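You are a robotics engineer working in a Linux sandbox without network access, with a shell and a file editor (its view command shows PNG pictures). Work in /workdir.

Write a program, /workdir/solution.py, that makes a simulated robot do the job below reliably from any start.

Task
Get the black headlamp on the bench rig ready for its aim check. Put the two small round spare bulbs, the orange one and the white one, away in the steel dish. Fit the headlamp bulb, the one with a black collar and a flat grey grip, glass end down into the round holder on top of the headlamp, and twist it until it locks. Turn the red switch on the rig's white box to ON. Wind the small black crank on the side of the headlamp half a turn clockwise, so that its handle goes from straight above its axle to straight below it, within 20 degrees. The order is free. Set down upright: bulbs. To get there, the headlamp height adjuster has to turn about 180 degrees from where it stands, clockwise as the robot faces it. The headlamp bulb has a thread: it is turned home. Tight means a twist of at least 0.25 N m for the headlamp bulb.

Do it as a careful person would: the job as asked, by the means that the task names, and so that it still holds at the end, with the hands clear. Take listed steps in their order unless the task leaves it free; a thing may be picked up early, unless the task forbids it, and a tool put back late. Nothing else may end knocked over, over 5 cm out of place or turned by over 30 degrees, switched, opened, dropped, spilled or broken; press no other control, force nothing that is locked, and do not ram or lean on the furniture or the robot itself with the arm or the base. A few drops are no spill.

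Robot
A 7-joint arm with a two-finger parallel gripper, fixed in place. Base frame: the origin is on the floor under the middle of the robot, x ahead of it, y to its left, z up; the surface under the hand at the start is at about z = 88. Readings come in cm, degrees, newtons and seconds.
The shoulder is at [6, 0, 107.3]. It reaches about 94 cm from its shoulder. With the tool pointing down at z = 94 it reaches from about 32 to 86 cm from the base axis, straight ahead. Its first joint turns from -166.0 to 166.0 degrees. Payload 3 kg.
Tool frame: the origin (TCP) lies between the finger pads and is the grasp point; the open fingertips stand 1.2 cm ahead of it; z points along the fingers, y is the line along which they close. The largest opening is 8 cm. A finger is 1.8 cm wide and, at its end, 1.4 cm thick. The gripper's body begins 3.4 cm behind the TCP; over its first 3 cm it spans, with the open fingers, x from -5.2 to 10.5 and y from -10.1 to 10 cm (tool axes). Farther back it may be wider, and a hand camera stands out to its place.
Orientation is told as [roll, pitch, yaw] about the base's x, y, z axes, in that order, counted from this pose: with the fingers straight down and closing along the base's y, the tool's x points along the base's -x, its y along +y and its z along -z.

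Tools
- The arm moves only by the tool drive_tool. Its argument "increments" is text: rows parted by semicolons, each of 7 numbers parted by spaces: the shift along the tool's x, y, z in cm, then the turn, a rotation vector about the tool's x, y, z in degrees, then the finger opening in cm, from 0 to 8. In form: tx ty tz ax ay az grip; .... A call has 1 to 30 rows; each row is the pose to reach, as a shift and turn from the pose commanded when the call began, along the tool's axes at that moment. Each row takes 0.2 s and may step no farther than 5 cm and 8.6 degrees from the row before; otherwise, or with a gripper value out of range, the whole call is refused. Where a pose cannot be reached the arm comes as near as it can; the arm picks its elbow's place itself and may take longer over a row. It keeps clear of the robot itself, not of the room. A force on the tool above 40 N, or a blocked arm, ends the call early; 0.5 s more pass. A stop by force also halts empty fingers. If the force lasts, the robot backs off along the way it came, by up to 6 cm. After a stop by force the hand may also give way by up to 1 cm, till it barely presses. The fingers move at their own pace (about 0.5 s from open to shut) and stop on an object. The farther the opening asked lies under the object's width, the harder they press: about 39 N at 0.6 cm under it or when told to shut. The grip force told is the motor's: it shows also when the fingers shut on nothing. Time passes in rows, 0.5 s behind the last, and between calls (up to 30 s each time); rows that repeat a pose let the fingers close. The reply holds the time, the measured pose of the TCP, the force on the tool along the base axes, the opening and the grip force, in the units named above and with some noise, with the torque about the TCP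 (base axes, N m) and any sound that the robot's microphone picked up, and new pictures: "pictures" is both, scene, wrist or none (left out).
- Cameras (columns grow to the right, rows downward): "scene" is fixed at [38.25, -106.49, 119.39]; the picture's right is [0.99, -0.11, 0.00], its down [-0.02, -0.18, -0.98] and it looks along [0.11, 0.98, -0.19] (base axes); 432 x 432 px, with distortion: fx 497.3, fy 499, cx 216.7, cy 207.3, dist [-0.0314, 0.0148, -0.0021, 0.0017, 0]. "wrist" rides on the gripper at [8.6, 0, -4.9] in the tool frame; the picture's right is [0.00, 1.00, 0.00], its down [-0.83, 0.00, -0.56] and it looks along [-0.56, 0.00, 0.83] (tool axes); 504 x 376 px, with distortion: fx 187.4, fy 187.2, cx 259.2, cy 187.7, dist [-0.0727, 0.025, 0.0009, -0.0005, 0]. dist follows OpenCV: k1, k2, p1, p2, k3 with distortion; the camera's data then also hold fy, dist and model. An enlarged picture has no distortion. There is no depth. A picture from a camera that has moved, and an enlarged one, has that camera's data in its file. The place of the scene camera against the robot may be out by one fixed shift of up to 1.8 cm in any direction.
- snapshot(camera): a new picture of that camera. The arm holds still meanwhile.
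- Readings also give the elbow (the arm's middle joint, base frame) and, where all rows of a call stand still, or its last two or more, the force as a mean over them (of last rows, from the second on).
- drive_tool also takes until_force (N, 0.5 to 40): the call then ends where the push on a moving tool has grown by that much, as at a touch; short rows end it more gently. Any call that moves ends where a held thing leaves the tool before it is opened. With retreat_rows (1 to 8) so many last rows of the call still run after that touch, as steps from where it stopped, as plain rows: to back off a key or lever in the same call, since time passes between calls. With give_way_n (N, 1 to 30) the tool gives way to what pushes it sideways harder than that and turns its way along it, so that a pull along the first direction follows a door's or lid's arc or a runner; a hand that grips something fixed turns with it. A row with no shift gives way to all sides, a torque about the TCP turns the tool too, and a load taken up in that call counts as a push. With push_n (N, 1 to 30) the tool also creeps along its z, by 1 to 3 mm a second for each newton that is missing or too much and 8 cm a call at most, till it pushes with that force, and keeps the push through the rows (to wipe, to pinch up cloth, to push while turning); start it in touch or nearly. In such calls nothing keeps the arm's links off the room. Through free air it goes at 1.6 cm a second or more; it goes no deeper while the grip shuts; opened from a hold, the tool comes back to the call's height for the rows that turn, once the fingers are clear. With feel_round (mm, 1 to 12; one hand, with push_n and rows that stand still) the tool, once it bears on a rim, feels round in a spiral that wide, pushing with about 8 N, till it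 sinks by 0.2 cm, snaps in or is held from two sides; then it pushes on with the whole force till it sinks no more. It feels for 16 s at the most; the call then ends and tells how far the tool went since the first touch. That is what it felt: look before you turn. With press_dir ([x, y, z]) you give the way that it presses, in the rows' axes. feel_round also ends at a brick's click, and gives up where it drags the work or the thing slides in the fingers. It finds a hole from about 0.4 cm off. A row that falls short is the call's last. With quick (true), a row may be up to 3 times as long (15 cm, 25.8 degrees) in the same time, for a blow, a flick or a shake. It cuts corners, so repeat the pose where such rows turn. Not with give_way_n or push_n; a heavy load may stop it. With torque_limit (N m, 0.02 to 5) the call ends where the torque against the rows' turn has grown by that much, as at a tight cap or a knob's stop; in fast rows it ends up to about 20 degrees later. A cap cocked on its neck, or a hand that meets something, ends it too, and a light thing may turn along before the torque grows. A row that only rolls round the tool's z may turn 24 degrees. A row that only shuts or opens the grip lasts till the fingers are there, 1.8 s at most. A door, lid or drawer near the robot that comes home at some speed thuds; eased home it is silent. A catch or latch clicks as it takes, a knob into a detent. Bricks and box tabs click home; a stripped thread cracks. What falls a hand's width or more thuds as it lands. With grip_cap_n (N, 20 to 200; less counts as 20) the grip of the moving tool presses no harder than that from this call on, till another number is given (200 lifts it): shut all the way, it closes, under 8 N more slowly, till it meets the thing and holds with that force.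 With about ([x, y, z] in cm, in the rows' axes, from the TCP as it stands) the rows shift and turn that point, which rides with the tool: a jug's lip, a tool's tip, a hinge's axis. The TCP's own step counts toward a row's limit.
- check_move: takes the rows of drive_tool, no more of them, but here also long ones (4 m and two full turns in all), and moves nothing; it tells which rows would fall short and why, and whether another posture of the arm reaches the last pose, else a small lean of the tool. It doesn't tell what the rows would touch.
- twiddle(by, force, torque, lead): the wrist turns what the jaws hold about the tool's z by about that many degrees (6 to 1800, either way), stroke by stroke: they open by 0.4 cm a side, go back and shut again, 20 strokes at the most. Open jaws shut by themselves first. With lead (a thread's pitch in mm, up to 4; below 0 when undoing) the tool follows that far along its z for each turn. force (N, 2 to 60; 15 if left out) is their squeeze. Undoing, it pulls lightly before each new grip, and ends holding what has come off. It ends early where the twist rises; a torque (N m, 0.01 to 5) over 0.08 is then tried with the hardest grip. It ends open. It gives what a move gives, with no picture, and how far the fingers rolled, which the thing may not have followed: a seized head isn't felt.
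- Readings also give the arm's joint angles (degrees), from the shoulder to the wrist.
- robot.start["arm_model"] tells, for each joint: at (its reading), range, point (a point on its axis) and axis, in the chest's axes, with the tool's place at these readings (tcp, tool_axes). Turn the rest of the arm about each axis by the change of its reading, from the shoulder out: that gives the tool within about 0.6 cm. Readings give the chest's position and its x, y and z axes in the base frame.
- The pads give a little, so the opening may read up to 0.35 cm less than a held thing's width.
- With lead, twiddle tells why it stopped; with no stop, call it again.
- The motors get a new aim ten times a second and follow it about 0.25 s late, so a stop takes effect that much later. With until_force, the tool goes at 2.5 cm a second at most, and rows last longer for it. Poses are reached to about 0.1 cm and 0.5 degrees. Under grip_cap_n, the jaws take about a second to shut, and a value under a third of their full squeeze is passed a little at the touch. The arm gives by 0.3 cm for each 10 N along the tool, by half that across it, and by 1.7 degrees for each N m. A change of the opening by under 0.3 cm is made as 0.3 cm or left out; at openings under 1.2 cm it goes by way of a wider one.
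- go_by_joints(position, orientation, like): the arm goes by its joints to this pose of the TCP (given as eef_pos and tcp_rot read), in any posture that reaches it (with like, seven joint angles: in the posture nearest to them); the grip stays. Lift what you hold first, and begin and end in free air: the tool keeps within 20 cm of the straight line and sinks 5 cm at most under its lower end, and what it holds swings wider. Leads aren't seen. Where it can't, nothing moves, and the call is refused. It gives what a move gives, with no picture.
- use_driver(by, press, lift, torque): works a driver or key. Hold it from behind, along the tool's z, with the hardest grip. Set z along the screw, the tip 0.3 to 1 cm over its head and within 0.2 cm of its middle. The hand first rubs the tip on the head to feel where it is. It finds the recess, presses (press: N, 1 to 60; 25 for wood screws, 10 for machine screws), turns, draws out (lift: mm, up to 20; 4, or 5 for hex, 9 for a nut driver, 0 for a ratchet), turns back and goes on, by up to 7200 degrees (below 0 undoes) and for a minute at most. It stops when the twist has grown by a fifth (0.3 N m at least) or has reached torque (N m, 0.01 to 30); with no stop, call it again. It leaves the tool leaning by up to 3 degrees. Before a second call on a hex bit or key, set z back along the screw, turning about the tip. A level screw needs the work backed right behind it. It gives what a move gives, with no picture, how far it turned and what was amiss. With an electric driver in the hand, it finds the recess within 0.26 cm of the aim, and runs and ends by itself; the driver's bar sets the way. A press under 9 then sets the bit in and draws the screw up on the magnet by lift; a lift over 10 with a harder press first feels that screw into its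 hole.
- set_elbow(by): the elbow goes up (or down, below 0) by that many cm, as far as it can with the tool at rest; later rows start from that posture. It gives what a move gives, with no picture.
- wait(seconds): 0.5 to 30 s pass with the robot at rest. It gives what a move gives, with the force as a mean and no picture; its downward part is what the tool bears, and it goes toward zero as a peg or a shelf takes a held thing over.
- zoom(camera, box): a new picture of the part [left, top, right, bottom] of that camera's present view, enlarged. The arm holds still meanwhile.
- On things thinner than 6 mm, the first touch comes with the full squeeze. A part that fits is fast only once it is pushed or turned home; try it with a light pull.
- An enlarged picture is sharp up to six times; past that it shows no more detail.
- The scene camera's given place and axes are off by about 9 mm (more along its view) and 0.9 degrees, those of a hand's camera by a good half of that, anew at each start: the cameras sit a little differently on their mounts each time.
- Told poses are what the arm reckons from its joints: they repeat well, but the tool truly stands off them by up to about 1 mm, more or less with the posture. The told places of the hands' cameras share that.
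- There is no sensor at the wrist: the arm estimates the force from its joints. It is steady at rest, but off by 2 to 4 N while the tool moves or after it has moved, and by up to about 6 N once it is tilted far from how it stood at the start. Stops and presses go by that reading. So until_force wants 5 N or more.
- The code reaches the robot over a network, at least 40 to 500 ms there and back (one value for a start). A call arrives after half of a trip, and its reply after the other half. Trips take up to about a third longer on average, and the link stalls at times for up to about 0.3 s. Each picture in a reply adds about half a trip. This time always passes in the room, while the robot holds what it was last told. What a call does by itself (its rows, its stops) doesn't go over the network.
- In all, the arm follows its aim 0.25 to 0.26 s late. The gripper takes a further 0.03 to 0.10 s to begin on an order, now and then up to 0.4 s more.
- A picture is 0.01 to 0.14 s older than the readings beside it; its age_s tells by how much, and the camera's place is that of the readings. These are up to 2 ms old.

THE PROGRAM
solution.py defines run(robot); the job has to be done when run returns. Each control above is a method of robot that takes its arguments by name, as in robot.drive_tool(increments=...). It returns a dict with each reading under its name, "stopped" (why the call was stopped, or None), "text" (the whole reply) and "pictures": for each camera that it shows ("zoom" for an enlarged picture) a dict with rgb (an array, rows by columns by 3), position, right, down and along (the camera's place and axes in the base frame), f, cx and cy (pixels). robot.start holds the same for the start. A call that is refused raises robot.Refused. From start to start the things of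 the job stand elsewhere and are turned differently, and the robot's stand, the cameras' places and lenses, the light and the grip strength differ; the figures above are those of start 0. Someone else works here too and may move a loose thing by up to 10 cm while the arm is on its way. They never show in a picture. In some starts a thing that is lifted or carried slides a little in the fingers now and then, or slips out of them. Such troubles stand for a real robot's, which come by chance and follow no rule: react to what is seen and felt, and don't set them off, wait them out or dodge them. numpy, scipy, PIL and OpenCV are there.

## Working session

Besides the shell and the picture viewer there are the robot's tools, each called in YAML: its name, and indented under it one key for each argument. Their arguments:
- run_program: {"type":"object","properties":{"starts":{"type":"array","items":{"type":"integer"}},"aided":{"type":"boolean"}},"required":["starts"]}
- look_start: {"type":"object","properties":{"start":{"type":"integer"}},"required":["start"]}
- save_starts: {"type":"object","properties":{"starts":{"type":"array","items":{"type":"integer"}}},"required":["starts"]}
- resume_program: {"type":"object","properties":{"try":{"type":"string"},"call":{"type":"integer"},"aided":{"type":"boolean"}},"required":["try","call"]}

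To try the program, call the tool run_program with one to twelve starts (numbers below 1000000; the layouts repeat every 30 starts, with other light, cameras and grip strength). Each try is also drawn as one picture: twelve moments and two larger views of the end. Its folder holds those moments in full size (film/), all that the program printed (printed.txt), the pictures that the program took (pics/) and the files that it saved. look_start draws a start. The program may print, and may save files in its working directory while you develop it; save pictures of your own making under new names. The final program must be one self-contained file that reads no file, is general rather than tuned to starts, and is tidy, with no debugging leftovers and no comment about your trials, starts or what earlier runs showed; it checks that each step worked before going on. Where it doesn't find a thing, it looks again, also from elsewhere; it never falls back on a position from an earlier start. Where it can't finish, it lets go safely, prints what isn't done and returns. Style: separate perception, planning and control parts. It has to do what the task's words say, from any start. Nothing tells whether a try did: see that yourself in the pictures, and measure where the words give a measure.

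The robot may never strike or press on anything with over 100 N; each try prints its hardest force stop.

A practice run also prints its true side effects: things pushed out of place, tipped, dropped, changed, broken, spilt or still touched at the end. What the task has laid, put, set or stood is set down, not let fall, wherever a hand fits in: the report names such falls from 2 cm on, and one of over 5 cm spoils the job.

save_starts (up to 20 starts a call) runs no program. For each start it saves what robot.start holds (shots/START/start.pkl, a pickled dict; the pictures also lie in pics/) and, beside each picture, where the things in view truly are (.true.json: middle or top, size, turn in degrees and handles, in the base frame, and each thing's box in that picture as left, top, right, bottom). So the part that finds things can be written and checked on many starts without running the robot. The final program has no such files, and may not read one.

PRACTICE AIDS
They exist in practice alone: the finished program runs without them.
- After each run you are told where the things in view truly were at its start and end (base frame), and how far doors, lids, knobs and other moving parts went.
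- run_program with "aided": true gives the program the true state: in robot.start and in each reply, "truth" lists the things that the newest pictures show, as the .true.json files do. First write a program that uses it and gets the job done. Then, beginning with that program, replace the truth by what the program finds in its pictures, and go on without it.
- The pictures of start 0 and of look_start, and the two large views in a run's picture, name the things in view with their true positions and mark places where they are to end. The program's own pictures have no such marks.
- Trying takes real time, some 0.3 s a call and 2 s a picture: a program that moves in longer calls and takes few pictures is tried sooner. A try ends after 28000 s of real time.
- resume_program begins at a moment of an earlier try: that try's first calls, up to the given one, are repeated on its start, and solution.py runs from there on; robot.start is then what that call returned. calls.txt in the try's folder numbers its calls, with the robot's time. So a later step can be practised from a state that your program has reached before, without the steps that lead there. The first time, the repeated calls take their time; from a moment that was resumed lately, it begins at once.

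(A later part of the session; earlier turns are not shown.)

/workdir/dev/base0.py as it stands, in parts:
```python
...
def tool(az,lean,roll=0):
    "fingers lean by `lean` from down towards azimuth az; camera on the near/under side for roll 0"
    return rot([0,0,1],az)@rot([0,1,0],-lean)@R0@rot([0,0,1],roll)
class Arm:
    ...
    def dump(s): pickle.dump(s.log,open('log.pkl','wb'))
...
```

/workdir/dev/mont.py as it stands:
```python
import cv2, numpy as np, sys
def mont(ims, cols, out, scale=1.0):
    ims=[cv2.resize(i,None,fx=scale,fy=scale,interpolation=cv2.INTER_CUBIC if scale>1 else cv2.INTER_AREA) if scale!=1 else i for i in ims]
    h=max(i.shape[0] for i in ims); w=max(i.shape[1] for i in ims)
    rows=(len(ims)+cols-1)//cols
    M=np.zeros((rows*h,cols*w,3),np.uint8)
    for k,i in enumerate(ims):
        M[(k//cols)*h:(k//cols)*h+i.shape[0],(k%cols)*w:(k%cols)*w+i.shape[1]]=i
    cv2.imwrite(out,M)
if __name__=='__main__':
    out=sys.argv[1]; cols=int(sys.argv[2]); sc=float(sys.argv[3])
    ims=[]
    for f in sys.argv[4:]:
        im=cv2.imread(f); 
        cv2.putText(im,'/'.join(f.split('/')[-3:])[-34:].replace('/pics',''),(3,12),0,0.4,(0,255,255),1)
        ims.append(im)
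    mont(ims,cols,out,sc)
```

run_program:
  starts: [0,1,13]
  aided: true

```text
start 0: the program ran to its end; ended at 36 s after 37 calls; force stops 0; side effects: none; picture: runs/006_start0/film.png
truly, at the start (base frame, cm): indicator bulb middle [35.2, 2.7, 89.2], turned 111.0 degrees; steel parts dish middle [48.9, -34.2, 90.1], turned -159.0 degrees; brake light bulb middle [64.3, -1.9, 89.2], turned 85.0 degrees; headlamp bulb holder middle [82.0, -15.0, 106.4], turned 90.0 degrees; headlamp rig switch middle [66.7, -49.0, 96.0], turned to 0.0 degrees (shut 0.0, open 90.0); headlamp height adjuster middle [65.6, -16.0, 101.3], turned to -0.0 degrees (shut 0.0, open 360.0); headlamp bulb middle [50.0, -20.0, 91.1], turned -90.0 degrees; headlamp reflector middle [79.3, -24.4, 99.0], turned to -0.0 degrees (shut 0.0, open 360.0); alternator load dial middle [61.7, 9.5, 97.0], turned to 0.0 degrees (shut 0.0, open 120.0)
truly, at the end (base frame, cm): indicator bulb middle [35.2, 2.7, 89.2], turned 111.0 degrees; steel parts dish middle [48.9, -34.2, 90.1], turned -159.0 degrees; brake light bulb middle [64.3, -1.9, 89.2], turned 85.0 degrees; headlamp bulb holder middle [82.0, -15.0, 106.4], turned 90.0 degrees; headlamp rig switch middle [66.7, -49.0, 96.0], turned to 0.0 degrees (shut 0.0, open 90.0); headlamp height adjuster middle [65.6, -16.0, 101.3], turned to -0.0 degrees (shut 0.0, open 360.0); headlamp reflector middle [79.3, -24.4, 99.0], turned to -0.0 degrees (shut 0.0, open 360.0); headlamp bulb middle [50.0, -20.0, 91.1], turned -90.0 degrees
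truly, parts that move: headlamp rig switch turns from 0 (shut) to 90 (open) degrees: 0 at the start, 0 to 0 on the way, 0 at the end; headlamp height adjuster turns from 0 (shut) to 360 (open) degrees: -0 at the start, -0 to -0 on the way, -0 at the end; headlamp reflector turns from 0 (shut) to 360 (open) degrees: -0 at the start, -0 to -0 on the way, -0 at the end; alternator load dial turns from 0 (shut) to 120 (open) degrees: 0 at the start, 0 to 0 on the way, 0 at the end; belt tension knob turns from 0 (shut) to 90 (open) degrees: -0 at the start, -0 to -0 on the way, -0 at the end; battery load tester load 10 s button slides from 0 (shut) to 6 (open) mm: -0 at the start, -0 to -0 on the way, -0 at the end; alternator rig switch turns from 0 (shut) to 90 (open) degrees: 0 at the start, 0 to 0 on the way, 0 at the end; rig alternator pulley turns from 0 (shut) to 360 (open) degrees: 0 at the start, 0 to 0 on the way, 0 at the end
 1.7 [43.99, -15.0, 124.01] [0.0, -0.1, 0.0] F [1.3, 1.5, 0.0] T [-0.19, 0.25, 0.03] gap 7.99 0.1 q [-17.7, -26.8, -3.0, 120.9, -1.4, 85.8, -20.3] None
 5.0 [44.0, -42.98, 112.04] [0.0, 0.2, 55.1] F [0.2, 1.6, 0.7] T [-0.18, 0.03, -0.08] gap 7.99 0.0 q [-20.8, 3.0, -28.2, 107.9, 1.4, 69.4, -104.6] None
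 8.4 [48.93, -40.06, 108.02] [0.2, -10.0, -0.1] F [-0.8, 1.7, 0.9] T [-0.39, -0.13, -0.08] gap 7.99 0.1 q [-18.0, 3.2, -27.2, 115.5, 10.5, 55.2, -50.6] None
 11.4 [46.02, -23.06, 111.86] [0.1, 22.1, -0.1] F [0.8, 0.9, 1.5] T [-0.13, -0.08, 0.04] gap 7.99 0.1 q [-8.7, -4.3, -16.6, 114.0, -10.3, 90.4, -23.1] None
 15.3 [46.05, -29.01, 106.01] [0.1, -14.9, 85.1] F [0.7, 2.4, 1.7] T [-0.42, -0.09, -0.13] gap 7.99 0.1 q [-8.3, -4.1, -31.2, 123.3, 10.8, 69.2, -129.0] None
 19.2 [44.06, -13.02, 108.0] [-0.1, -22.0, -0.2] F [0.4, 0.6, 0.3] T [-0.15, -0.11, -0.16] gap 7.99 0.0 q [-21.0, -36.6, 0.5, 158.5, 12.6, 38.0, -29.0] None
 22.3 [43.87, 7.08, 112.04] [0.2, -0.2, -59.7] F [1.4, 0.5, 0.8] T [-0.25, -0.05, -0.27] gap 7.99 0.0 q [-29.6, -38.0, 33.8, 141.0, 21.0, 72.9, 51.6] None
 24.6 [43.99, -7.0, 105.93] [-0.1, -14.8, -95.0] F [0.8, 2.9, 1.0] T [-0.46, -0.01, 0.01] gap 7.99 0.1 q [-50.1, -37.9, 42.9, 149.0, 11.7, 59.0, 75.7] None
 28.7 [52.03, -10.03, 125.99] [-0.2, -0.1, 0.1] F [1.2, 3.2, 0.8] T [-0.45, 0.14, -0.01] gap 7.99 0.1 q [-32.3, -16.2, 16.8, 107.6, 4.5, 87.8, -16.3] None
 30.7 [71.98, -4.99, 128.07] [0.2, -9.8, -0.1] F [0.8, 1.9, 1.8] T [-0.32, 0.04, -0.21] gap 7.99 0.0 q [-22.9, 16.6, 23.3, 69.6, -6.2, 85.2, -0.9] None
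 32.8 [76.03, -18.07, 117.95] [0.0, -15.0, 0.2] F [-1.2, 2.8, 1.6] T [-0.31, -0.08, -0.24] gap 7.99 0.1 q [-32.6, 23.1, 22.2, 77.1, -5.6, 66.7, -11.7] None
 35.5 [74.26, -37.26, 119.37] [-0.2, -15.1, 14.2] F [-0.3, 1.4, 1.4] T [-0.1, 0.13, -0.23] gap 7.99 0.0 q [-37.0, 50.8, 18.5, 27.3, -4.6, 91.5, -41.3] None

start 1: the program ran to its end; ended at 49 s after 37 calls; force stops 0; side effects: none; picture: runs/006_start1/film.png
truly, at the start (base frame, cm): indicator bulb middle [40.9, 39.0, 89.2], turned -50.0 degrees; steel parts dish middle [45.1, 22.5, 90.1], turned 0.0 degrees; brake light bulb middle [32.8, 59.4, 89.2], turned 20.0 degrees; headlamp bulb holder middle [50.9, 58.0, 106.4], turned 135.0 degrees; headlamp rig switch middle [64.1, 23.1, 96.0], turned to 0.0 degrees (shut 0.0, open 90.0); headlamp height adjuster middle [40.0, 45.7, 101.3], turned to -0.0 degrees (shut 0.0, open 360.0)
truly, at the end (base frame, cm): indicator bulb middle [40.9, 39.0, 89.2], turned -50.0 degrees; steel parts dish middle [45.1, 22.5, 90.1], turned 0.0 degrees; brake light bulb middle [32.8, 59.4, 89.2], turned 20.0 degrees; headlamp bulb holder middle [50.9, 58.0, 106.4], turned 135.0 degrees; headlamp rig switch middle [64.1, 23.1, 96.0], turned to 0.0 degrees (shut 0.0, open 90.0); headlamp height adjuster middle [40.0, 45.7, 101.3], turned to -0.0 degrees (shut 0.0, open 360.0); headlamp reflector middle [55.6, 49.4, 99.0], turned to -0.0 degrees (shut 0.0, open 360.0)
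truly, parts that move: headlamp rig switch turns from 0 (shut) to 90 (open) degrees: 0 at the start, 0 to 0 on the way, 0 at the end; headlamp height adjuster turns from 0 (shut) to 360 (open) degrees: -0 at the start, -0 to -0 on the way, -0 at the end; alternator load dial turns from 0 (shut) to 120 (open) degrees: 0 at the start, 0 to 0 on the way, 0 at the end; belt tension knob turns from 0 (shut) to 90 (open) degrees: -0 at the start, -0 to -0 on the way, -0 at the end; headlamp reflector turns from 0 (shut) to 360 (open) degrees: -0 at the start, -0 to -0 on the way, -0 at the end; battery load tester load 10 s button slides from 0 (shut) to 6 (open) mm: -0 at the start, -0 to -0 on the way, -0 at the end; pulley drawer slides from 0 (shut) to 400 (open) mm: 0 at the start, 0 to 0 on the way, 0 at the end; alternator rig switch turns from 0 (shut) to 90 (open) degrees: 0 at the start, 0 to 0 on the way, 0 at the end
 2.7 [23.94, 31.17, 124.0] [-0.3, 0.4, 45.0] F [0.5, -0.2, -0.1] T [0.07, 0.23, -0.09] gap 8.0 0.1 q [21.4, -40.6, 26.3, 126.4, 16.4, 91.5, -2.7] None
 6.0 [43.96, 11.36, 111.79] [0.0, -0.8, 100.3] F [-1.0, 0.8, 1.0] T [-0.19, 0.09, -0.04] gap 8.0 0.0 q [24.1, -28.9, -6.8, 140.3, -2.7, 68.3, -81.1] None
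 10.0 [45.25, 16.95, 108.02] [-0.4, -9.5, 44.6] F [-1.1, 0.1, 0.5] T [0.02, -0.11, -0.09] gap 8.0 0.0 q [17.0, -26.2, 5.1, 146.3, 7.1, 51.0, -26.8] None
 13.9 [31.05, 26.88, 112.01] [-0.3, 21.4, 45.0] F [2.8, -2.4, 0.7] T [0.44, 0.26, -0.15] gap 8.0 0.1 q [23.2, -21.0, 20.9, 129.4, 5.8, 91.9, -4.5] None
 19.2 [35.32, 22.69, 105.94] [0.2, -15.3, 130.1] F [-1.4, -0.1, 1.1] T [-0.23, -0.06, -0.02] gap 8.0 0.0 q [38.7, -29.6, -7.0, 149.9, 13.3, 62.4, -103.9] None
 24.6 [22.62, 32.55, 107.97] [0.0, -21.9, 44.5] F [0.1, 0.8, -0.4] T [-0.26, 0.02, -0.1] gap 8.0 0.1 q [29.4, -54.3, 37.0, 162.2, 33.4, 47.2, -4.8] None
 28.8 [8.33, 46.55, 112.11] [-0.2, 0.1, -14.7] F [0.8, 1.3, -1.0] T [-0.21, 0.22, -0.12] gap 8.0 0.0 q [19.3, -33.4, 57.6, 127.0, 28.9, 74.7, 78.4] None
 32.1 [18.44, 36.86, 105.96] [0.5, -14.9, -50.0] F [0.9, 0.1, -0.6] T [-0.23, 0.23, 0.13] gap 8.0 0.0 q [16.9, -39.2, 54.1, 142.1, 17.9, 70.2, 105.1] None
 38.0 [26.21, 40.39, 126.01] [0.0, 0.3, 45.0] F [0.5, 0.8, -0.3] T [-0.07, 0.21, -0.04] gap 8.0 0.1 q [33.1, -20.7, 24.3, 110.4, 8.4, 88.9, 10.8] None
 40.9 [36.79, 58.0, 128.04] [-0.2, -10.0, 44.7] F [-0.5, 0.4, 0.1] T [-0.18, 0.1, 0.01] gap 8.0 0.1 q [38.0, 16.5, 31.8, 70.9, -12.8, 85.7, 23.2] None
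 44.3 [48.77, 51.7, 117.91] [0.2, -15.2, 45.3] F [0.1, 0.5, 1.1] T [-0.2, 0.06, -0.14] gap 8.0 0.0 q [26.3, 11.9, 27.1, 93.1, -7.9, 61.4, 9.7] None
 47.9 [66.39, 31.11, 120.06] [0.2, -14.9, 64.9] F [-1.7, 1.4, 0.6] T [-0.17, 0.0, -0.3] gap 8.0 0.1 q [7.7, 15.5, 20.2, 83.7, 4.3, 70.1, -39.3] None

start 13: the program ran to its end; ended at 42 s after 37 calls; force stops 0; side effects: none; picture: runs/006_start13/film.png
truly, at the start (base frame, cm): indicator bulb middle [53.2, 17.0, 89.2], turned -96.0 degrees; steel parts dish middle [61.7, 6.1, 90.1], turned 156.0 degrees; brake light bulb middle [32.0, 21.4, 89.2], turned -86.0 degrees; headlamp bulb holder middle [65.1, 43.8, 106.4], turned 135.0 degrees; headlamp rig switch middle [78.3, 9.0, 96.0], turned to 0.0 degrees (shut 0.0, open 90.0); headlamp height adjuster middle [54.2, 31.5, 101.3], turned to -0.0 degrees (shut 0.0, open 360.0); headlamp bulb middle [46.0, 17.7, 91.1], turned -45.0 degrees
truly, at the end (base frame, cm): indicator bulb middle [53.2, 17.0, 89.2], turned -96.0 degrees; steel parts dish middle [61.7, 6.1, 90.1], turned 156.0 degrees; brake light bulb middle [32.0, 21.4, 89.2], turned -86.0 degrees; headlamp bulb holder middle [65.1, 43.8, 106.4], turned 135.0 degrees; headlamp rig switch middle [78.3, 9.0, 96.0], turned to 0.0 degrees (shut 0.0, open 90.0); headlamp height adjuster middle [54.2, 31.5, 101.3], turned to -0.0 degrees (shut 0.0, open 360.0); headlamp reflector middle [69.8, 35.3, 99.0], turned to -0.0 degrees (shut 0.0, open 360.0)
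truly, parts that move: headlamp rig switch turns from 0 (shut) to 90 (open) degrees: 0 at the start, 0 to 0 on the way, 0 at the end; headlamp height adjuster turns from 0 (shut) to 360 (open) degrees: -0 at the start, -0 to -0 on the way, -0 at the end; alternator load dial turns from 0 (shut) to 120 (open) degrees: 0 at the start, 0 to 0 on the way, 0 at the end; belt tension knob turns from 0 (shut) to 90 (open) degrees: -0 at the start, -0 to -0 on the way, -0 at the end; headlamp reflector turns from 0 (shut) to 360 (open) degrees: -0 at the start, -0 to -0 on the way, -0 at the end; battery load tester load 10 s button slides from 0 (shut) to 6 (open) mm: -0 at the start, -0 to -0 on the way, -0 at the end; pulley drawer slides from 0 (shut) to 400 (open) mm: 0 at the start, 0 to 0 on the way, 0 at the end; alternator rig switch turns from 0 (shut) to 90 (open) degrees: 0 at the start, 0 to 0 on the way, 0 at the end
 2.1 [38.24, 16.96, 123.94] [0.0, -0.1, 45.3] F [1.2, 0.3, 0.3] T [-0.01, -0.02, 0.08] gap 8.0 0.1 q [21.6, -34.6, 4.4, 126.9, 2.5, 87.6, -20.2] None
 4.9 [57.95, -3.04, 111.99] [0.0, -0.2, 99.7] F [1.7, 0.8, -0.3] T [0.02, 0.17, 0.05] gap 8.0 0.1 q [21.8, -7.2, -24.1, 118.9, -3.0, 67.8, -100.8] None
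 8.1 [59.4, 2.85, 108.04] [0.0, -9.6, 44.7] F [1.2, 0.4, -0.1] T [0.02, 0.0, 0.09] gap 8.0 0.0 q [20.6, -6.4, -18.8, 126.2, 5.6, 52.9, -46.1] None
 11.2 [45.21, 12.6, 111.95] [-0.4, 21.8, 45.2] F [1.4, 0.3, -2.7] T [-0.08, 0.12, 0.02] gap 8.0 0.1 q [26.1, -13.0, -3.6, 123.6, -9.4, 89.6, -20.9] None
 15.6 [49.59, 8.42, 105.99] [-0.1, -15.1, 130.4] F [0.1, 0.3, 1.2] T [0.08, -0.24, -0.02] gap 8.0 0.2 q [36.0, -14.1, -28.4, 133.2, 6.8, 67.3, -124.7] None
 20.3 [36.85, 18.45, 107.99] [-0.1, -21.7, 44.3] F [0.9, -0.5, 1.4] T [0.06, -0.13, 0.0] gap 8.0 0.0 q [21.2, -47.2, 8.5, 164.5, 18.0, 42.6, -27.3] None
 23.8 [22.54, 32.43, 112.12] [0.0, -0.1, -14.9] F [1.4, 0.6, -0.1] T [0.03, 0.03, 0.08] gap 8.0 0.1 q [13.2, -47.4, 39.8, 142.9, 28.7, 78.5, 51.3] None
 26.6 [32.66, 22.57, 105.85] [0.2, -14.7, -50.0] F [1.2, 0.6, -0.6] T [-0.07, 0.15, 0.06] gap 8.0 0.0 q [0.8, -46.9, 43.1, 153.6, 17.2, 63.4, 76.3] None
 31.5 [40.34, 26.18, 126.05] [0.0, 0.2, 45.4] F [1.4, -0.2, 0.3] T [0.12, 0.1, -0.01] gap 8.0 0.1 q [17.9, -23.0, 15.2, 113.6, 5.8, 88.8, -13.6] None
 34.1 [51.04, 43.76, 128.01] [-0.1, -10.1, 44.9] F [0.7, -0.4, 0.4] T [0.13, 0.01, 0.06] gap 8.0 0.0 q [22.3, 8.2, 24.4, 80.8, -3.8, 81.5, 1.5] None
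 36.8 [63.02, 37.44, 118.0] [0.1, -14.8, 45.1] F [0.8, 0.5, 1.3] T [-0.03, -0.06, 0.08] gap 8.0 0.1 q [15.3, 14.0, 19.7, 89.4, -1.9, 63.0, -10.6] None
 40.7 [80.46, 16.95, 119.96] [0.0, -15.3, 64.7] F [0.1, -0.4, 0.7] T [0.15, -0.14, -0.06] gap 8.0 0.0 q [2.9, 44.3, 15.9, 37.5, 0.8, 89.6, -51.1] None
```

```bash
cd /workdir; python3 dev/mont.py dev/m1.png 4 1 $(ls runs/006_start0/pics/*wrist.png | tail -12)
```

```text
(no output)
```

View /workdir/dev/m1.png

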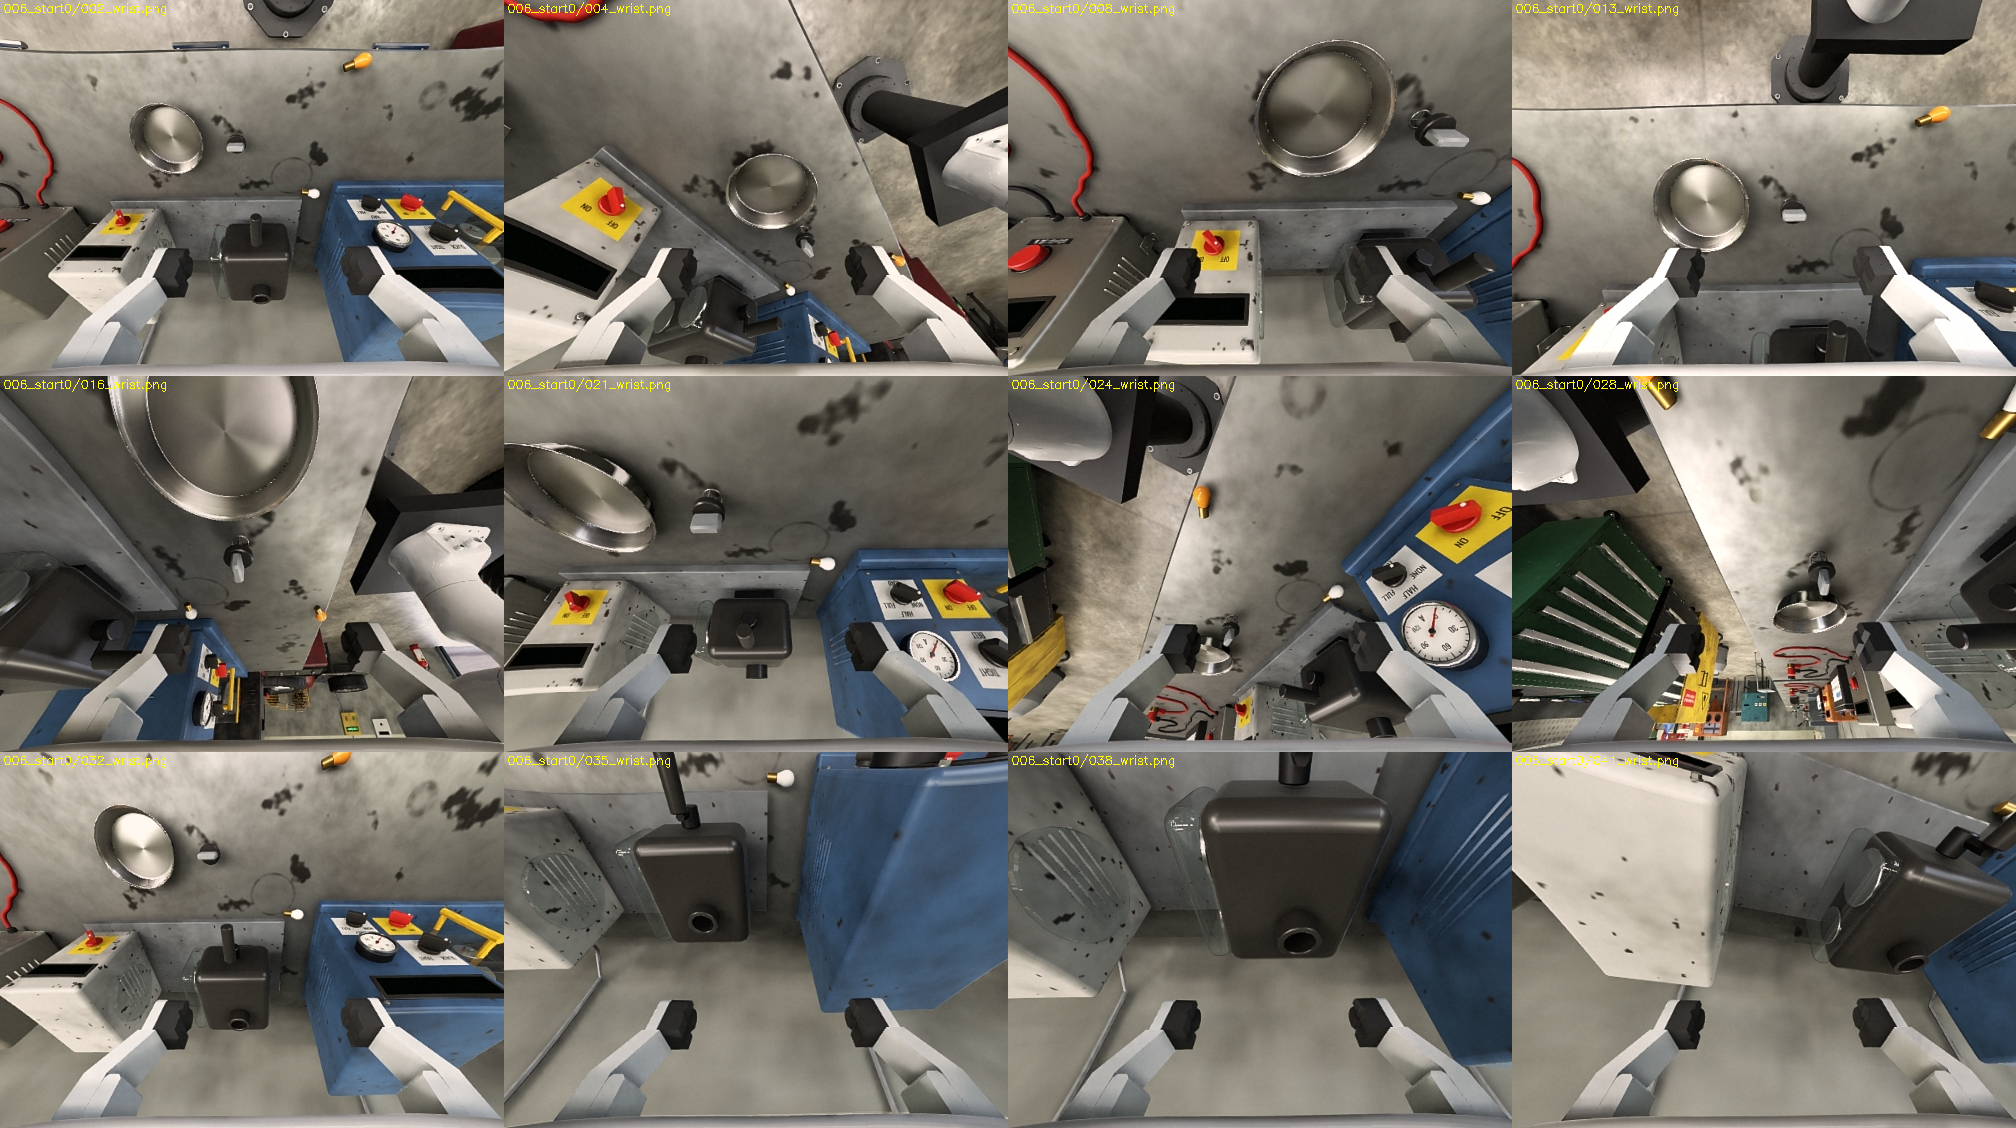

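```bash
cd /workdir; mkdir -p src; cat > src/00_head.py <<'E'
"""Gets the headlamp on the bench rig ready for its aim check.

Lengths are in cm, angles in degrees and forces in N. The rig frame has its origin on the
floor under the bulb holder, x into the bench, y to the left and z up.
"""
import itertools
from dataclasses import dataclass

import cv2
import numpy as np
from scipy import ndimage
from scipy.optimize import least_squares
from scipy.spatial.transform import Rotation

X, Y, Z = np.eye(3)


class Failed(Exception):
    """A step did not work."""


# ======================================================================================
# Geometry
# ======================================================================================

def unit(v):
    v = np.asarray(v, float)
    return v / np.linalg.norm(v, axis=-1, keepdims=True)


def turn(axis, degrees):
    """Rotation matrix about an axis."""
    return Rotation.from_rotvec(np.radians(degrees) * unit(axis)).as_matrix()


def rotvec(matrix):
    """Rotation vector of a rotation matrix, in degrees."""
    return np.degrees(Rotation.from_matrix(matrix).as_rotvec())


def from_rotvec(degrees):
    return Rotation.from_rotvec(np.radians(degrees)).as_matrix()


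def wrap(degrees, period=360.0):
    return (degrees + period / 2) % period - period / 2


def heading(v):
    return np.degrees(np.arctan2(v[1], v[0]))


class Pose:
    """A rigid transform: place p and axes R."""

    def __init__(self, p=(0, 0, 0), R=np.eye(3)):
        self.p, self.R = np.array(p, float), np.array(R, float)

    def __call__(self, points):
        return np.asarray(points, float) @ self.R.T + self.p

    def __matmul__(self, other):
        return Pose(self(other.p), self.R @ other.R)

    def inv(self):
        return Pose(-self.R.T @ self.p, self.R.T)

    def shifted(self, by):
        return Pose(self.p + by, self.R)

    def turned(self, axis, degrees, about=None):
        about = self.p if about is None else np.asarray(about, float)
        R = turn(axis, degrees)
        return Pose(about + R @ (self.p - about), R @ self.R)

    def nudged(self, six):
        """Shifted and turned by a small amount along and about its own axes."""
        return self @ Pose(six[:3], from_rotvec(six[3:6]))

    def toward(self, other, share):
        return Pose(self.p + share * (other.p - self.p),
                    self.R @ from_rotvec(share * rotvec(self.R.T @ other.R)))

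    def gap_to(self, other):
        return np.linalg.norm(other.p - self.p), np.linalg.norm(rotvec(self.R.T @ other.R))


def upright(p, yaw=0.0):
    return Pose(p, turn(Z, yaw))


FINGERS_DOWN = np.diag([-1.0, 1.0, -1.0])


def tool_pose(p, azimuth, lean=0.0, roll=0.0):
    """Fingers down, then leant forward to the azimuth; at roll 0 the camera trails."""
    return Pose(p, turn(Z, azimuth) @ turn(Y, -lean) @ FINGERS_DOWN @ turn(Z, roll))

E
cat > src/20_view.py <<'E'

# ======================================================================================
# Perception
# ======================================================================================

class View:
    """A picture with its camera; `mount` corrects the told place of that camera."""

    def __init__(self, picture, mount=Pose(), hand_in_view=False):
        self.rgb = np.ascontiguousarray(picture["rgb"])
        axes = np.column_stack([picture["right"], picture["down"], picture["along"]])
        self.told = Pose(picture["position"], Rotation.from_matrix(axes).as_matrix())
        self.focal = np.array([picture["f"], picture.get("fy", picture["f"])], float)
        self.centre = np.array([picture["cx"], picture["cy"]], float)
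        self.dist = np.array(picture.get("dist", np.zeros(5)), float)
        self.size = np.array(self.rgb.shape[1::-1])
        self.hand_in_view = hand_in_view
        self.mount = mount

    @property
    def pose(self):
        return self.told @ self.mount

    def _distort(self, x, y):
        k1, k2, p1, p2, k3 = self.dist
        r2 = np.minimum(x * x + y * y, 4.0)
        radial = 1 + r2 * (k1 + r2 * (k2 + r2 * k3))
        return (x * radial + 2 * p1 * x * y + p2 * (r2 + 2 * x * x),
                y * radial + p1 * (r2 + 2 * y * y) + 2 * p2 * x * y)

    def project(self, points):
        local = self.pose.inv()(points)
        depth = np.maximum(local[..., 2], 1e-3)
        xy = np.stack(self._distort(local[..., 0] / depth, local[..., 1] / depth), -1)
        return xy * self.focal + self.centre

    def local_rays(self, pixels):
        seen = (np.asarray(pixels, float) - self.centre) / self.focal
        xy = seen.copy()
        for _ in range(12):
            xy += seen - np.stack(self._distort(xy[..., 0], xy[..., 1]), -1)
        return np.concatenate([xy, np.ones_like(xy[..., :1])], -1)

    def on_plane(self, pixels, height):
        """Where the rays through these pixels meet a level plane."""
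        return meet_plane(self.pose, self.local_rays(pixels), height)

    def shows(self, points, margin=2.0):
        """Whether the points lie in the picture and clear of the open hand."""
        uv = self.project(points)
        inside = np.all((uv >= margin) & (uv <= self.size - 1 - margin), -1)
        inside &= self.pose.inv()(points)[..., 2] > 1.0
        if self.hand_in_view:
            x, y = np.moveaxis((uv - self.centre) / self.focal, -1, 0)
            inside &= (y < 0.2) | ((np.abs(x) < 0.22) & (y < 0.62))
        return inside

    def sample(self, image, points):
        """The values of an image of this view at the given points in space."""
        uv = self.project(points).astype(np.float32)
        flat = uv.reshape(-1, uv.shape[-2], 2)
        values = cv2.remap(image, flat[..., 0], flat[..., 1], cv2.INTER_LINEAR,
                           borderMode=cv2.BORDER_REPLICATE)
        return values.reshape(uv.shape[:-1] + image.shape[2:])

    def log_grey(self):
        return np.log(self.rgb.astype(np.float32).mean(2) + 8.0)


def meet_plane(camera, local_rays, height):
    rays = local_rays @ camera.R.T
    return camera.p + rays * ((height - camera.p[2]) / rays[..., 2])[..., None]


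def level_grid(frame, x_range, y_range, height, step):
    """Points of a level grid in a frame; rows run along its x and columns along its y."""
    xs, ys = np.meshgrid(np.arange(*x_range, step), np.arange(*y_range, step), indexing="ij")
    return frame(np.stack([xs, ys, np.full_like(xs, height)], -1))


def blur(image, sigma):
    return cv2.GaussianBlur(image, (0, 0), sigma)

E
cat > src/22_calib.py <<'E'

# ---- The hand camera's mount, from marks on the bench seen from several poses ---------

def bench_texture(view, grid):
    """The bench top from above with its shading taken out, and where that is valid."""
    valid = view.shows(grid) & (np.linalg.norm(grid - view.pose.p, axis=-1) < 55)
    grey = view.sample(view.log_grey(), grid)
    return blur(grey, 1.0) - blur(grey, 6.0), valid


def peak_offset(three):
    bend = three[0] - 2 * three[1] + three[2]
    return 0.5 * (three[0] - three[2]) / bend if bend < 0 else 0.0


def match_marks(first, second, reach, half=12):
    """Pairs of grid places (row, column) that show the same mark in two textures."""
    (image_a, valid_a), (image_b, valid_b) = first, second
    window = np.ones((2 * half + 1,) * 2, np.uint8)
    usable = cv2.erode((valid_a & valid_b).astype(np.uint8), window, borderValue=0)
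    corners = cv2.goodFeaturesToTrack(image_a, 60, 0.004, half, mask=usable, blockSize=15)
    padded = np.pad(image_b, reach)
    pairs = []
    for col, row in ([] if corners is None else corners.reshape(-1, 2).astype(int)):
        patch = image_a[row - half:row + half + 1, col - half:col + half + 1]
        area = padded[row - half:row + half + 1 + 2 * reach, col - half:col + half + 1 + 2 * reach]
        score = cv2.matchTemplate(area, patch, cv2.TM_CCOEFF_NORMED)
        r, c = np.unravel_index(score.argmax(), score.shape)
        if score[r, c] > 0.8 and 0 < r < 2 * reach and 0 < c < 2 * reach:
            pairs.append([row, col, row + r - reach + peak_offset(score[r - 1:r + 2, c]),
                          col + c - reach + peak_offset(score[r, c - 1:c + 2])])
    return np.reshape(pairs, (-1, 2, 2))


def calibrate_mount(views, rig):
    """The mount and bench height at which the views agree on the marks, and their count."""
    step, spread = 0.15, np.array([0.5, 0.5, 0.5, 0.5, 0.5, 0.5, 0.3])
    guess = np.zeros(7)
    for reach, scales in ((22, (1.0, 0.3, 0.1)), (6, (0.1, 0.04)), (4, (0.04,))):
        height = BENCH_Z + guess[6]
        grid = level_grid(rig, BENCH_X, BENCH_Y, height, step)
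        textures = [bench_texture(view, grid) for view in views]
        links = []
        for i, j in itertools.combinations(range(len(views)), 2):
            cells = match_marks(textures[i], textures[j], reach)
            flat = cells * step + [BENCH_X[0], BENCH_Y[0]]
            points = rig(np.concatenate([flat, np.full((len(cells), 2, 1), height)], -1))
            links.append([(views[k].told, views[k].pose.inv()(points[:, side]))
                          for side, k in enumerate((i, j))])

        def misses(g):
            mount = Pose().nudged(g)
            ends = [[meet_plane(told @ mount, rays, BENCH_Z + g[6]) for told, rays in link]
                    for link in links]
            return np.concatenate([(a - b)[:, :2] for a, b in ends])

        for scale in scales:
            guess = least_squares(lambda g: np.append(misses(g), 0.5 * scale * g / spread),
                                  guess, loss="cauchy", f_scale=scale).x
        for view in views:
            view.mount = Pose().nudged(guess)
    agreeing = int(np.sum(np.linalg.norm(misses(guess), axis=1) < 0.12))
    return Pose().nudged(guess), BENCH_Z + guess[6], agreeing

E
cat > src/10_model.py <<'E'
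BENCH_Z = 88.0
BENCH_X = (-50.0, -17.0)
BENCH_Y = (-48.0, 48.0)
E
cat > dev/lib.py <<'E'
import glob,pickle,json,sys,time
for f in sorted(glob.glob('/workdir/src/*.py')): exec(compile(open(f).read(),f,'exec'))
np.set_printoptions(precision=2,suppress=True,linewidth=170)
def true_things(i):
    T={}
    for c in ['scene','wrist']:
        for t in json.load(open(f'/workdir/shots/{i%30}/pics/000_{c}.true.json'))['things']: T[t['name']]=t
    return T
def true_rig(i):
    h=true_things(i)['headlamp bulb holder']; yaw=h['yaw']-90; R=turn(Z,yaw)
    b=R.T@np.array([*h['centre'][:2],0]); b=np.array([np.round(b[0]),np.round(b[1]),0])
    return Pose(R@b,R)
def start(i): return pickle.load(open(f'/workdir/shots/{i}/start.pkl','rb'))
def save(path,rgb,s=1):
    im=rgb[...,::-1] if rgb.ndim==3 else rgb
    cv2.imwrite(path,cv2.resize(np.ascontiguousarray(im),None,fx=s,fy=s,interpolation=cv2.INTER_CUBIC))
def grid_img(ims,cols):
    h=max(i.shape[0] for i in ims); w=max(i.shape[1] for i in ims); rows=(len(ims)+cols-1)//cols
    M=np.zeros((rows*h,cols*w,3),np.uint8)
    for k,i in enumerate(ims): M[(k//cols)*h:(k//cols)*h+i.shape[0],(k%cols)*w:(k%cols)*w+i.shape[1]]=i
    return M
E
cat > dev/c1.py <<'E'
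exec(open('/workdir/dev/lib.py').read())
for i in [0,1,13]:
    log=pickle.load(open(f'runs/006_start{i}/log.pkl','rb')); rig=true_rig(i)
    reps=[r for t,r in log if t=='view']
    for sel in [range(9),[0,1,3,6],[1,2,3,5,6],[0,4,7,8,3],[1,3,6]]:
        vs=[View(reps[k]['pictures']['wrist'],hand_in_view=True) for k in sel]
        t=time.time(); m,h,n=calibrate_mount(vs,rig)
        print(i,list(sel),m.p,rotvec(m.R),round(h,2),n,round(time.time()-t,1))
        if len(vs)==9: pickle.dump((m.p,m.R),open(f'dev/mount{i}.pkl','wb'))
    r=reps[0]; tool=Pose(r['eef_pos'],Rotation.from_euler('xyz',r['tcp_rot'],degrees=True).as_matrix()@FINGERS_DOWN)
    c=tool.inv()@View(r['pictures']['wrist']).told; print(c.p,rotvec(c.R))
E
python3 dev/c1.py
```

```text
0 [0, 1, 2, 3, 4, 5, 6, 7, 8] [-0.41  0.22  0.22] [0.07 0.22 0.54] 88.09 459 1.4
0 [0, 1, 3, 6] [-0.4   0.26  0.33] [0.16 0.18 0.49] 88.0 88 0.3
0 [1, 2, 3, 5, 6] [-0.35  0.21  0.21] [0.12 0.12 0.5 ] 88.02 77 0.5
0 [0, 4, 7, 8, 3] [-0.39  0.22  0.24] [0.07 0.19 0.56] 88.11 167 0.5
0 [1, 3, 6] [-0.33  0.24  0.4 ] [0.17 0.14 0.62] 87.94 30 0.2Traceback (most recent call last):
  File "/workdir/dev/c1.py", line 10, in <module>
    r=reps[0]; tool=Pose(r['eef_pos'],Rotation.from_euler('xyz',r['tcp_rot'],degrees=True).as_matrix()@FINGERS_DOWN)
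                         ~^^^^^^^^^^^
KeyError: 'eef_pos'
```

```bash
cd /workdir; sed -i 's/r=reps\[0\]; tool/r=log[0][1]; tool/' dev/c1.py; python3 dev/c1.py | tail -13
cat > dev/c2.py <<'E'
exec(open('/workdir/dev/lib.py').read())
i=0
log=pickle.load(open(f'runs/006_start{i}/log.pkl','rb')); rig=true_rig(i); m=Pose(*pickle.load(open(f'dev/mount{i}.pkl','rb')))
zs=[View(r['pictures']['zoom'],m) for t,r in log if t=='zoom']
def circ(c,r,ax,n=60):
    a=np.linspace(0,2*np.pi,n); u,v={'z':(X,Y),'x':(Y,Z)}[ax]; return np.array(c)+r*(np.cos(a)[:,None]*u+np.sin(a)[:,None]*v)
M=[circ([0,0,107.7],1.7,'z'),circ([0,0,107.6],2.4,'z'),circ([0,0,105],2.4,'z'),circ([-19.4,-1,102.8],.9,'x'),circ([-13,-1,102.8],.9,'x'),circ([-13.5,-1,99],1.2,'x'),circ([-32,-5,91.6],1.95,'z'),circ([-32,-5,90.8],1.95,'z'),circ([-32,-5,88.1],1.3,'z'),
 np.array([[-32.6,-6.6,94.3],[-32.6,-3.4,94.3],[-31.4,-3.4,94.3],[-31.4,-6.6,94.3],[-32.6,-6.6,94.3]]),circ([-14.8,-34,96],1.6,'x'),
 np.array([[-14,-37.5,93],[-14,-30.5,93],[-14,-30.5,100],[-14,-37.5,100],[-14,-37.5,93]])]
ims=[]
for v in zs:
    im=np.clip(255*(v.rgb/255.)**0.7,0,255).astype(np.uint8)
    for P in M:
        uv=v.project(rig(P))
        if np.abs(uv).max()<3000: cv2.polylines(im,[np.round(uv*16).astype(np.int32)],False,(0,255,0),1,cv2.LINE_AA,4)
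    ims.append(im)
save('dev/m1.png',grid_img([ims[k] for k in [0,1,3,4,5,6,8,9,10,11,12,7]],4))
E
python3 dev/c2.py
```

```text
[ 8.54  0.01 -4.88] [-26.74 -26.72  87.01]
1 [0, 1, 2, 3, 4, 5, 6, 7, 8] [ 0.01  0.4  -1.02] [-0.04 -0.16 -0.82] 88.09 385 1.2
1 [0, 1, 3, 6] [-0.02  0.29 -1.05] [-0.14 -0.19 -0.81] 88.04 66 0.3
1 [1, 2, 3, 5, 6] [ 0.03  0.44 -1.02] [ 0.02 -0.18 -0.83] 88.08 55 0.5
1 [0, 4, 7, 8, 3] [-0.07  0.42 -1.02] [-0.03 -0.03 -0.9 ] 88.12 151 0.5
1 [1, 3, 6] [ 0.73  0.39 -0.28] [ 0.15 -0.67  0.49] 87.66 17 0.2
[ 8.52  0.05 -4.88] [-26.69 -26.73  87.08]
13 [0, 1, 2, 3, 4, 5, 6, 7, 8] [0.14 0.26 0.02] [-0.06 -0.25  0.46] 88.05 568 1.2
13 [0, 1, 3, 6] [0.19 0.26 0.07] [-0.05 -0.31  0.48] 88.01 122 0.4
13 [1, 2, 3, 5, 6] [0.16 0.27 0.01] [-0.05 -0.28  0.42] 88.05 100 0.5
13 [0, 4, 7, 8, 3] [0.17 0.22 0.07] [-0.06 -0.3   0.51] 88.0 204 0.5
13 [1, 3, 6] [0.38 0.27 0.3 ] [ 0.   -0.42  0.85] 87.9 35 0.2
[ 8.53 -0.03 -4.85] [-26.78 -26.78  87.04]
```

View /workdir/dev/m1.png

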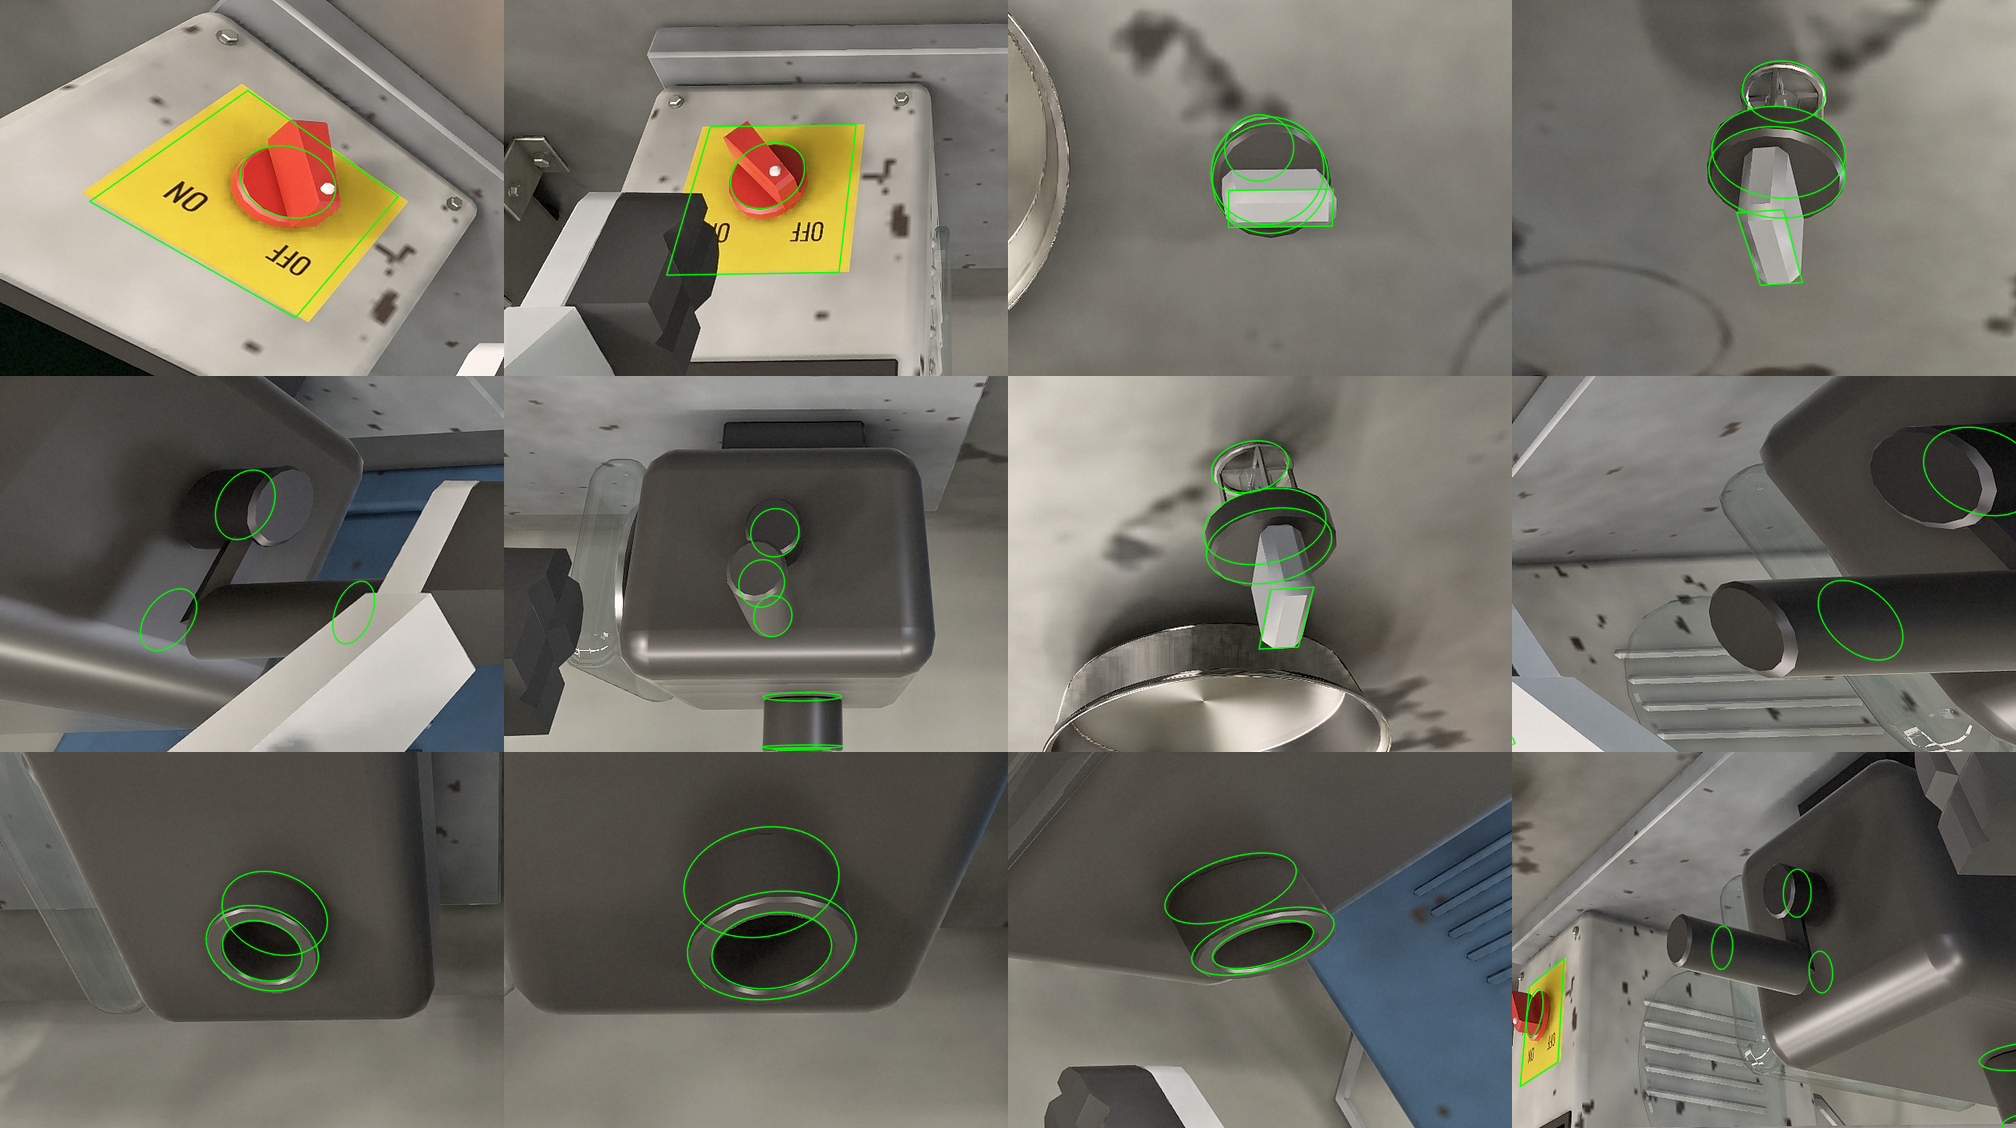

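```bash
cd /workdir; cat > dev/c3.py <<'E'
exec(open('/workdir/dev/lib.py').read())
i=0
log=pickle.load(open(f'runs/006_start{i}/log.pkl','rb')); rig=true_rig(i); m=Pose(*pickle.load(open(f'dev/mount{i}.pkl','rb')))
zs=[View(r['pictures']['zoom'],m) for t,r in log if t=='zoom']
ws=[View(r['pictures']['wrist'],m) for t,r in log if t=='view']
def ray(v,uv): return rig.inv()(v.pose.p), unit(rig.R.T@v.pose.R@v.local_rays(np.array(uv,float)))
def tri(*obs):
    A=np.zeros((3,3));b=np.zeros(3); L=[]
    for v,uv in obs:
        o,d=ray(v,uv); P=np.eye(3)-np.outer(d,d); A+=P; b+=P@o; L.append((P,o))
    x=np.linalg.solve(A,b); return x, np.array([np.linalg.norm(P@(x-o)) for P,o in L])
def pl(v,uv,k,val):
    o,d=ray(v,uv); return o+d*(val-o[k])/d[k]
if __name__=='__main__':
    print('label',tri((zs[0],(241,84)),(zs[1],(197,126))),tri((zs[0],(407,201)),(zs[1],(360,125))),tri((zs[0],(310,321)),(zs[1],(346,271))),pl(zs[0],(83,192),0,-14.05))
    print('handle end',tri((zs[9],(237,254)),(zs[7],(168,188)),(zs[6],(252,196))))
    print('hub end',tri((zs[5],(285,128)),(zs[9],(413,101)),(zs[7],(267,137))))
    print('dot',tri((zs[0],(328,188)),(zs[1],(271,171))))
    print('bar low end',tri((zs[0],(310,121)),(zs[1],(233,129))))
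    print('plate corner',pl(zs[1],(143,57),2,90),pl(zs[1],(152,27),2,88), 'box',pl(zs[1],(156,88),0,-14),pl(zs[1],(428,86),0,-14))
    B=[((-17,-43,88),(10,11,90)),((-14,-42,90),(6,-26,108)),((-12,-8,92.5),(4,6.3,105)),((-19,19.5,88),(10,40,120)),((-21,18,88),(10,90,90.5)),((-16,-72,88),(8,-50,108))]
    ims=[]
    for v in [ws[k] for k in [0,1,6,8,9,11]]:
        im=cv2.resize(v.rgb,None,fx=1.33,fy=1.33,interpolation=cv2.INTER_CUBIC)
        for lo,hi in B:
            C=np.array(list(itertools.product(*zip(lo,hi))),float)
            for a,b in itertools.combinations(C,2):
                if np.sum(a!=b)==1:
                    P=rig(np.linspace(a,b,40)); P=P[v.shows(P)]
                    if len(P)>1: cv2.polylines(im,[np.round(((v.project(P)+.5)*1.33-.5)*16).astype(np.int32)],False,(0,255,0),1,cv2.LINE_AA,4)
        ims.append(im)
    save('dev/m1.png',grid_img(ims,3))
E
python3 dev/c3.py
```

```text
label (array([-14.33, -37.78,  93.2 ]), array([0.01, 0.01])) (array([-14.19, -30.08,  93.13]), array([0.03, 0.03])) (array([-14.19, -30.03, 100.  ]), array([0.04, 0.04])) [-14.05 -37.81  99.88]
handle end (array([-21.97,  -0.96, 102.99]), array([0.05, 0.04, 0.04]))
hub end (array([-14.94,  -0.93,  99.11]), array([0.07, 0.05, 0.08]))
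dot (array([-17.08, -33.02,  97.14]), array([0.03, 0.03]))
bar low end (array([-16.83, -35.12,  94.95]), array([0.05, 0.05]))
plate corner [-15.62 -40.95  90.  ] [-15.59 -41.14  88.  ] box [-14.  -40.6  90.7] [-14.   -26.86  90.8 ]
```

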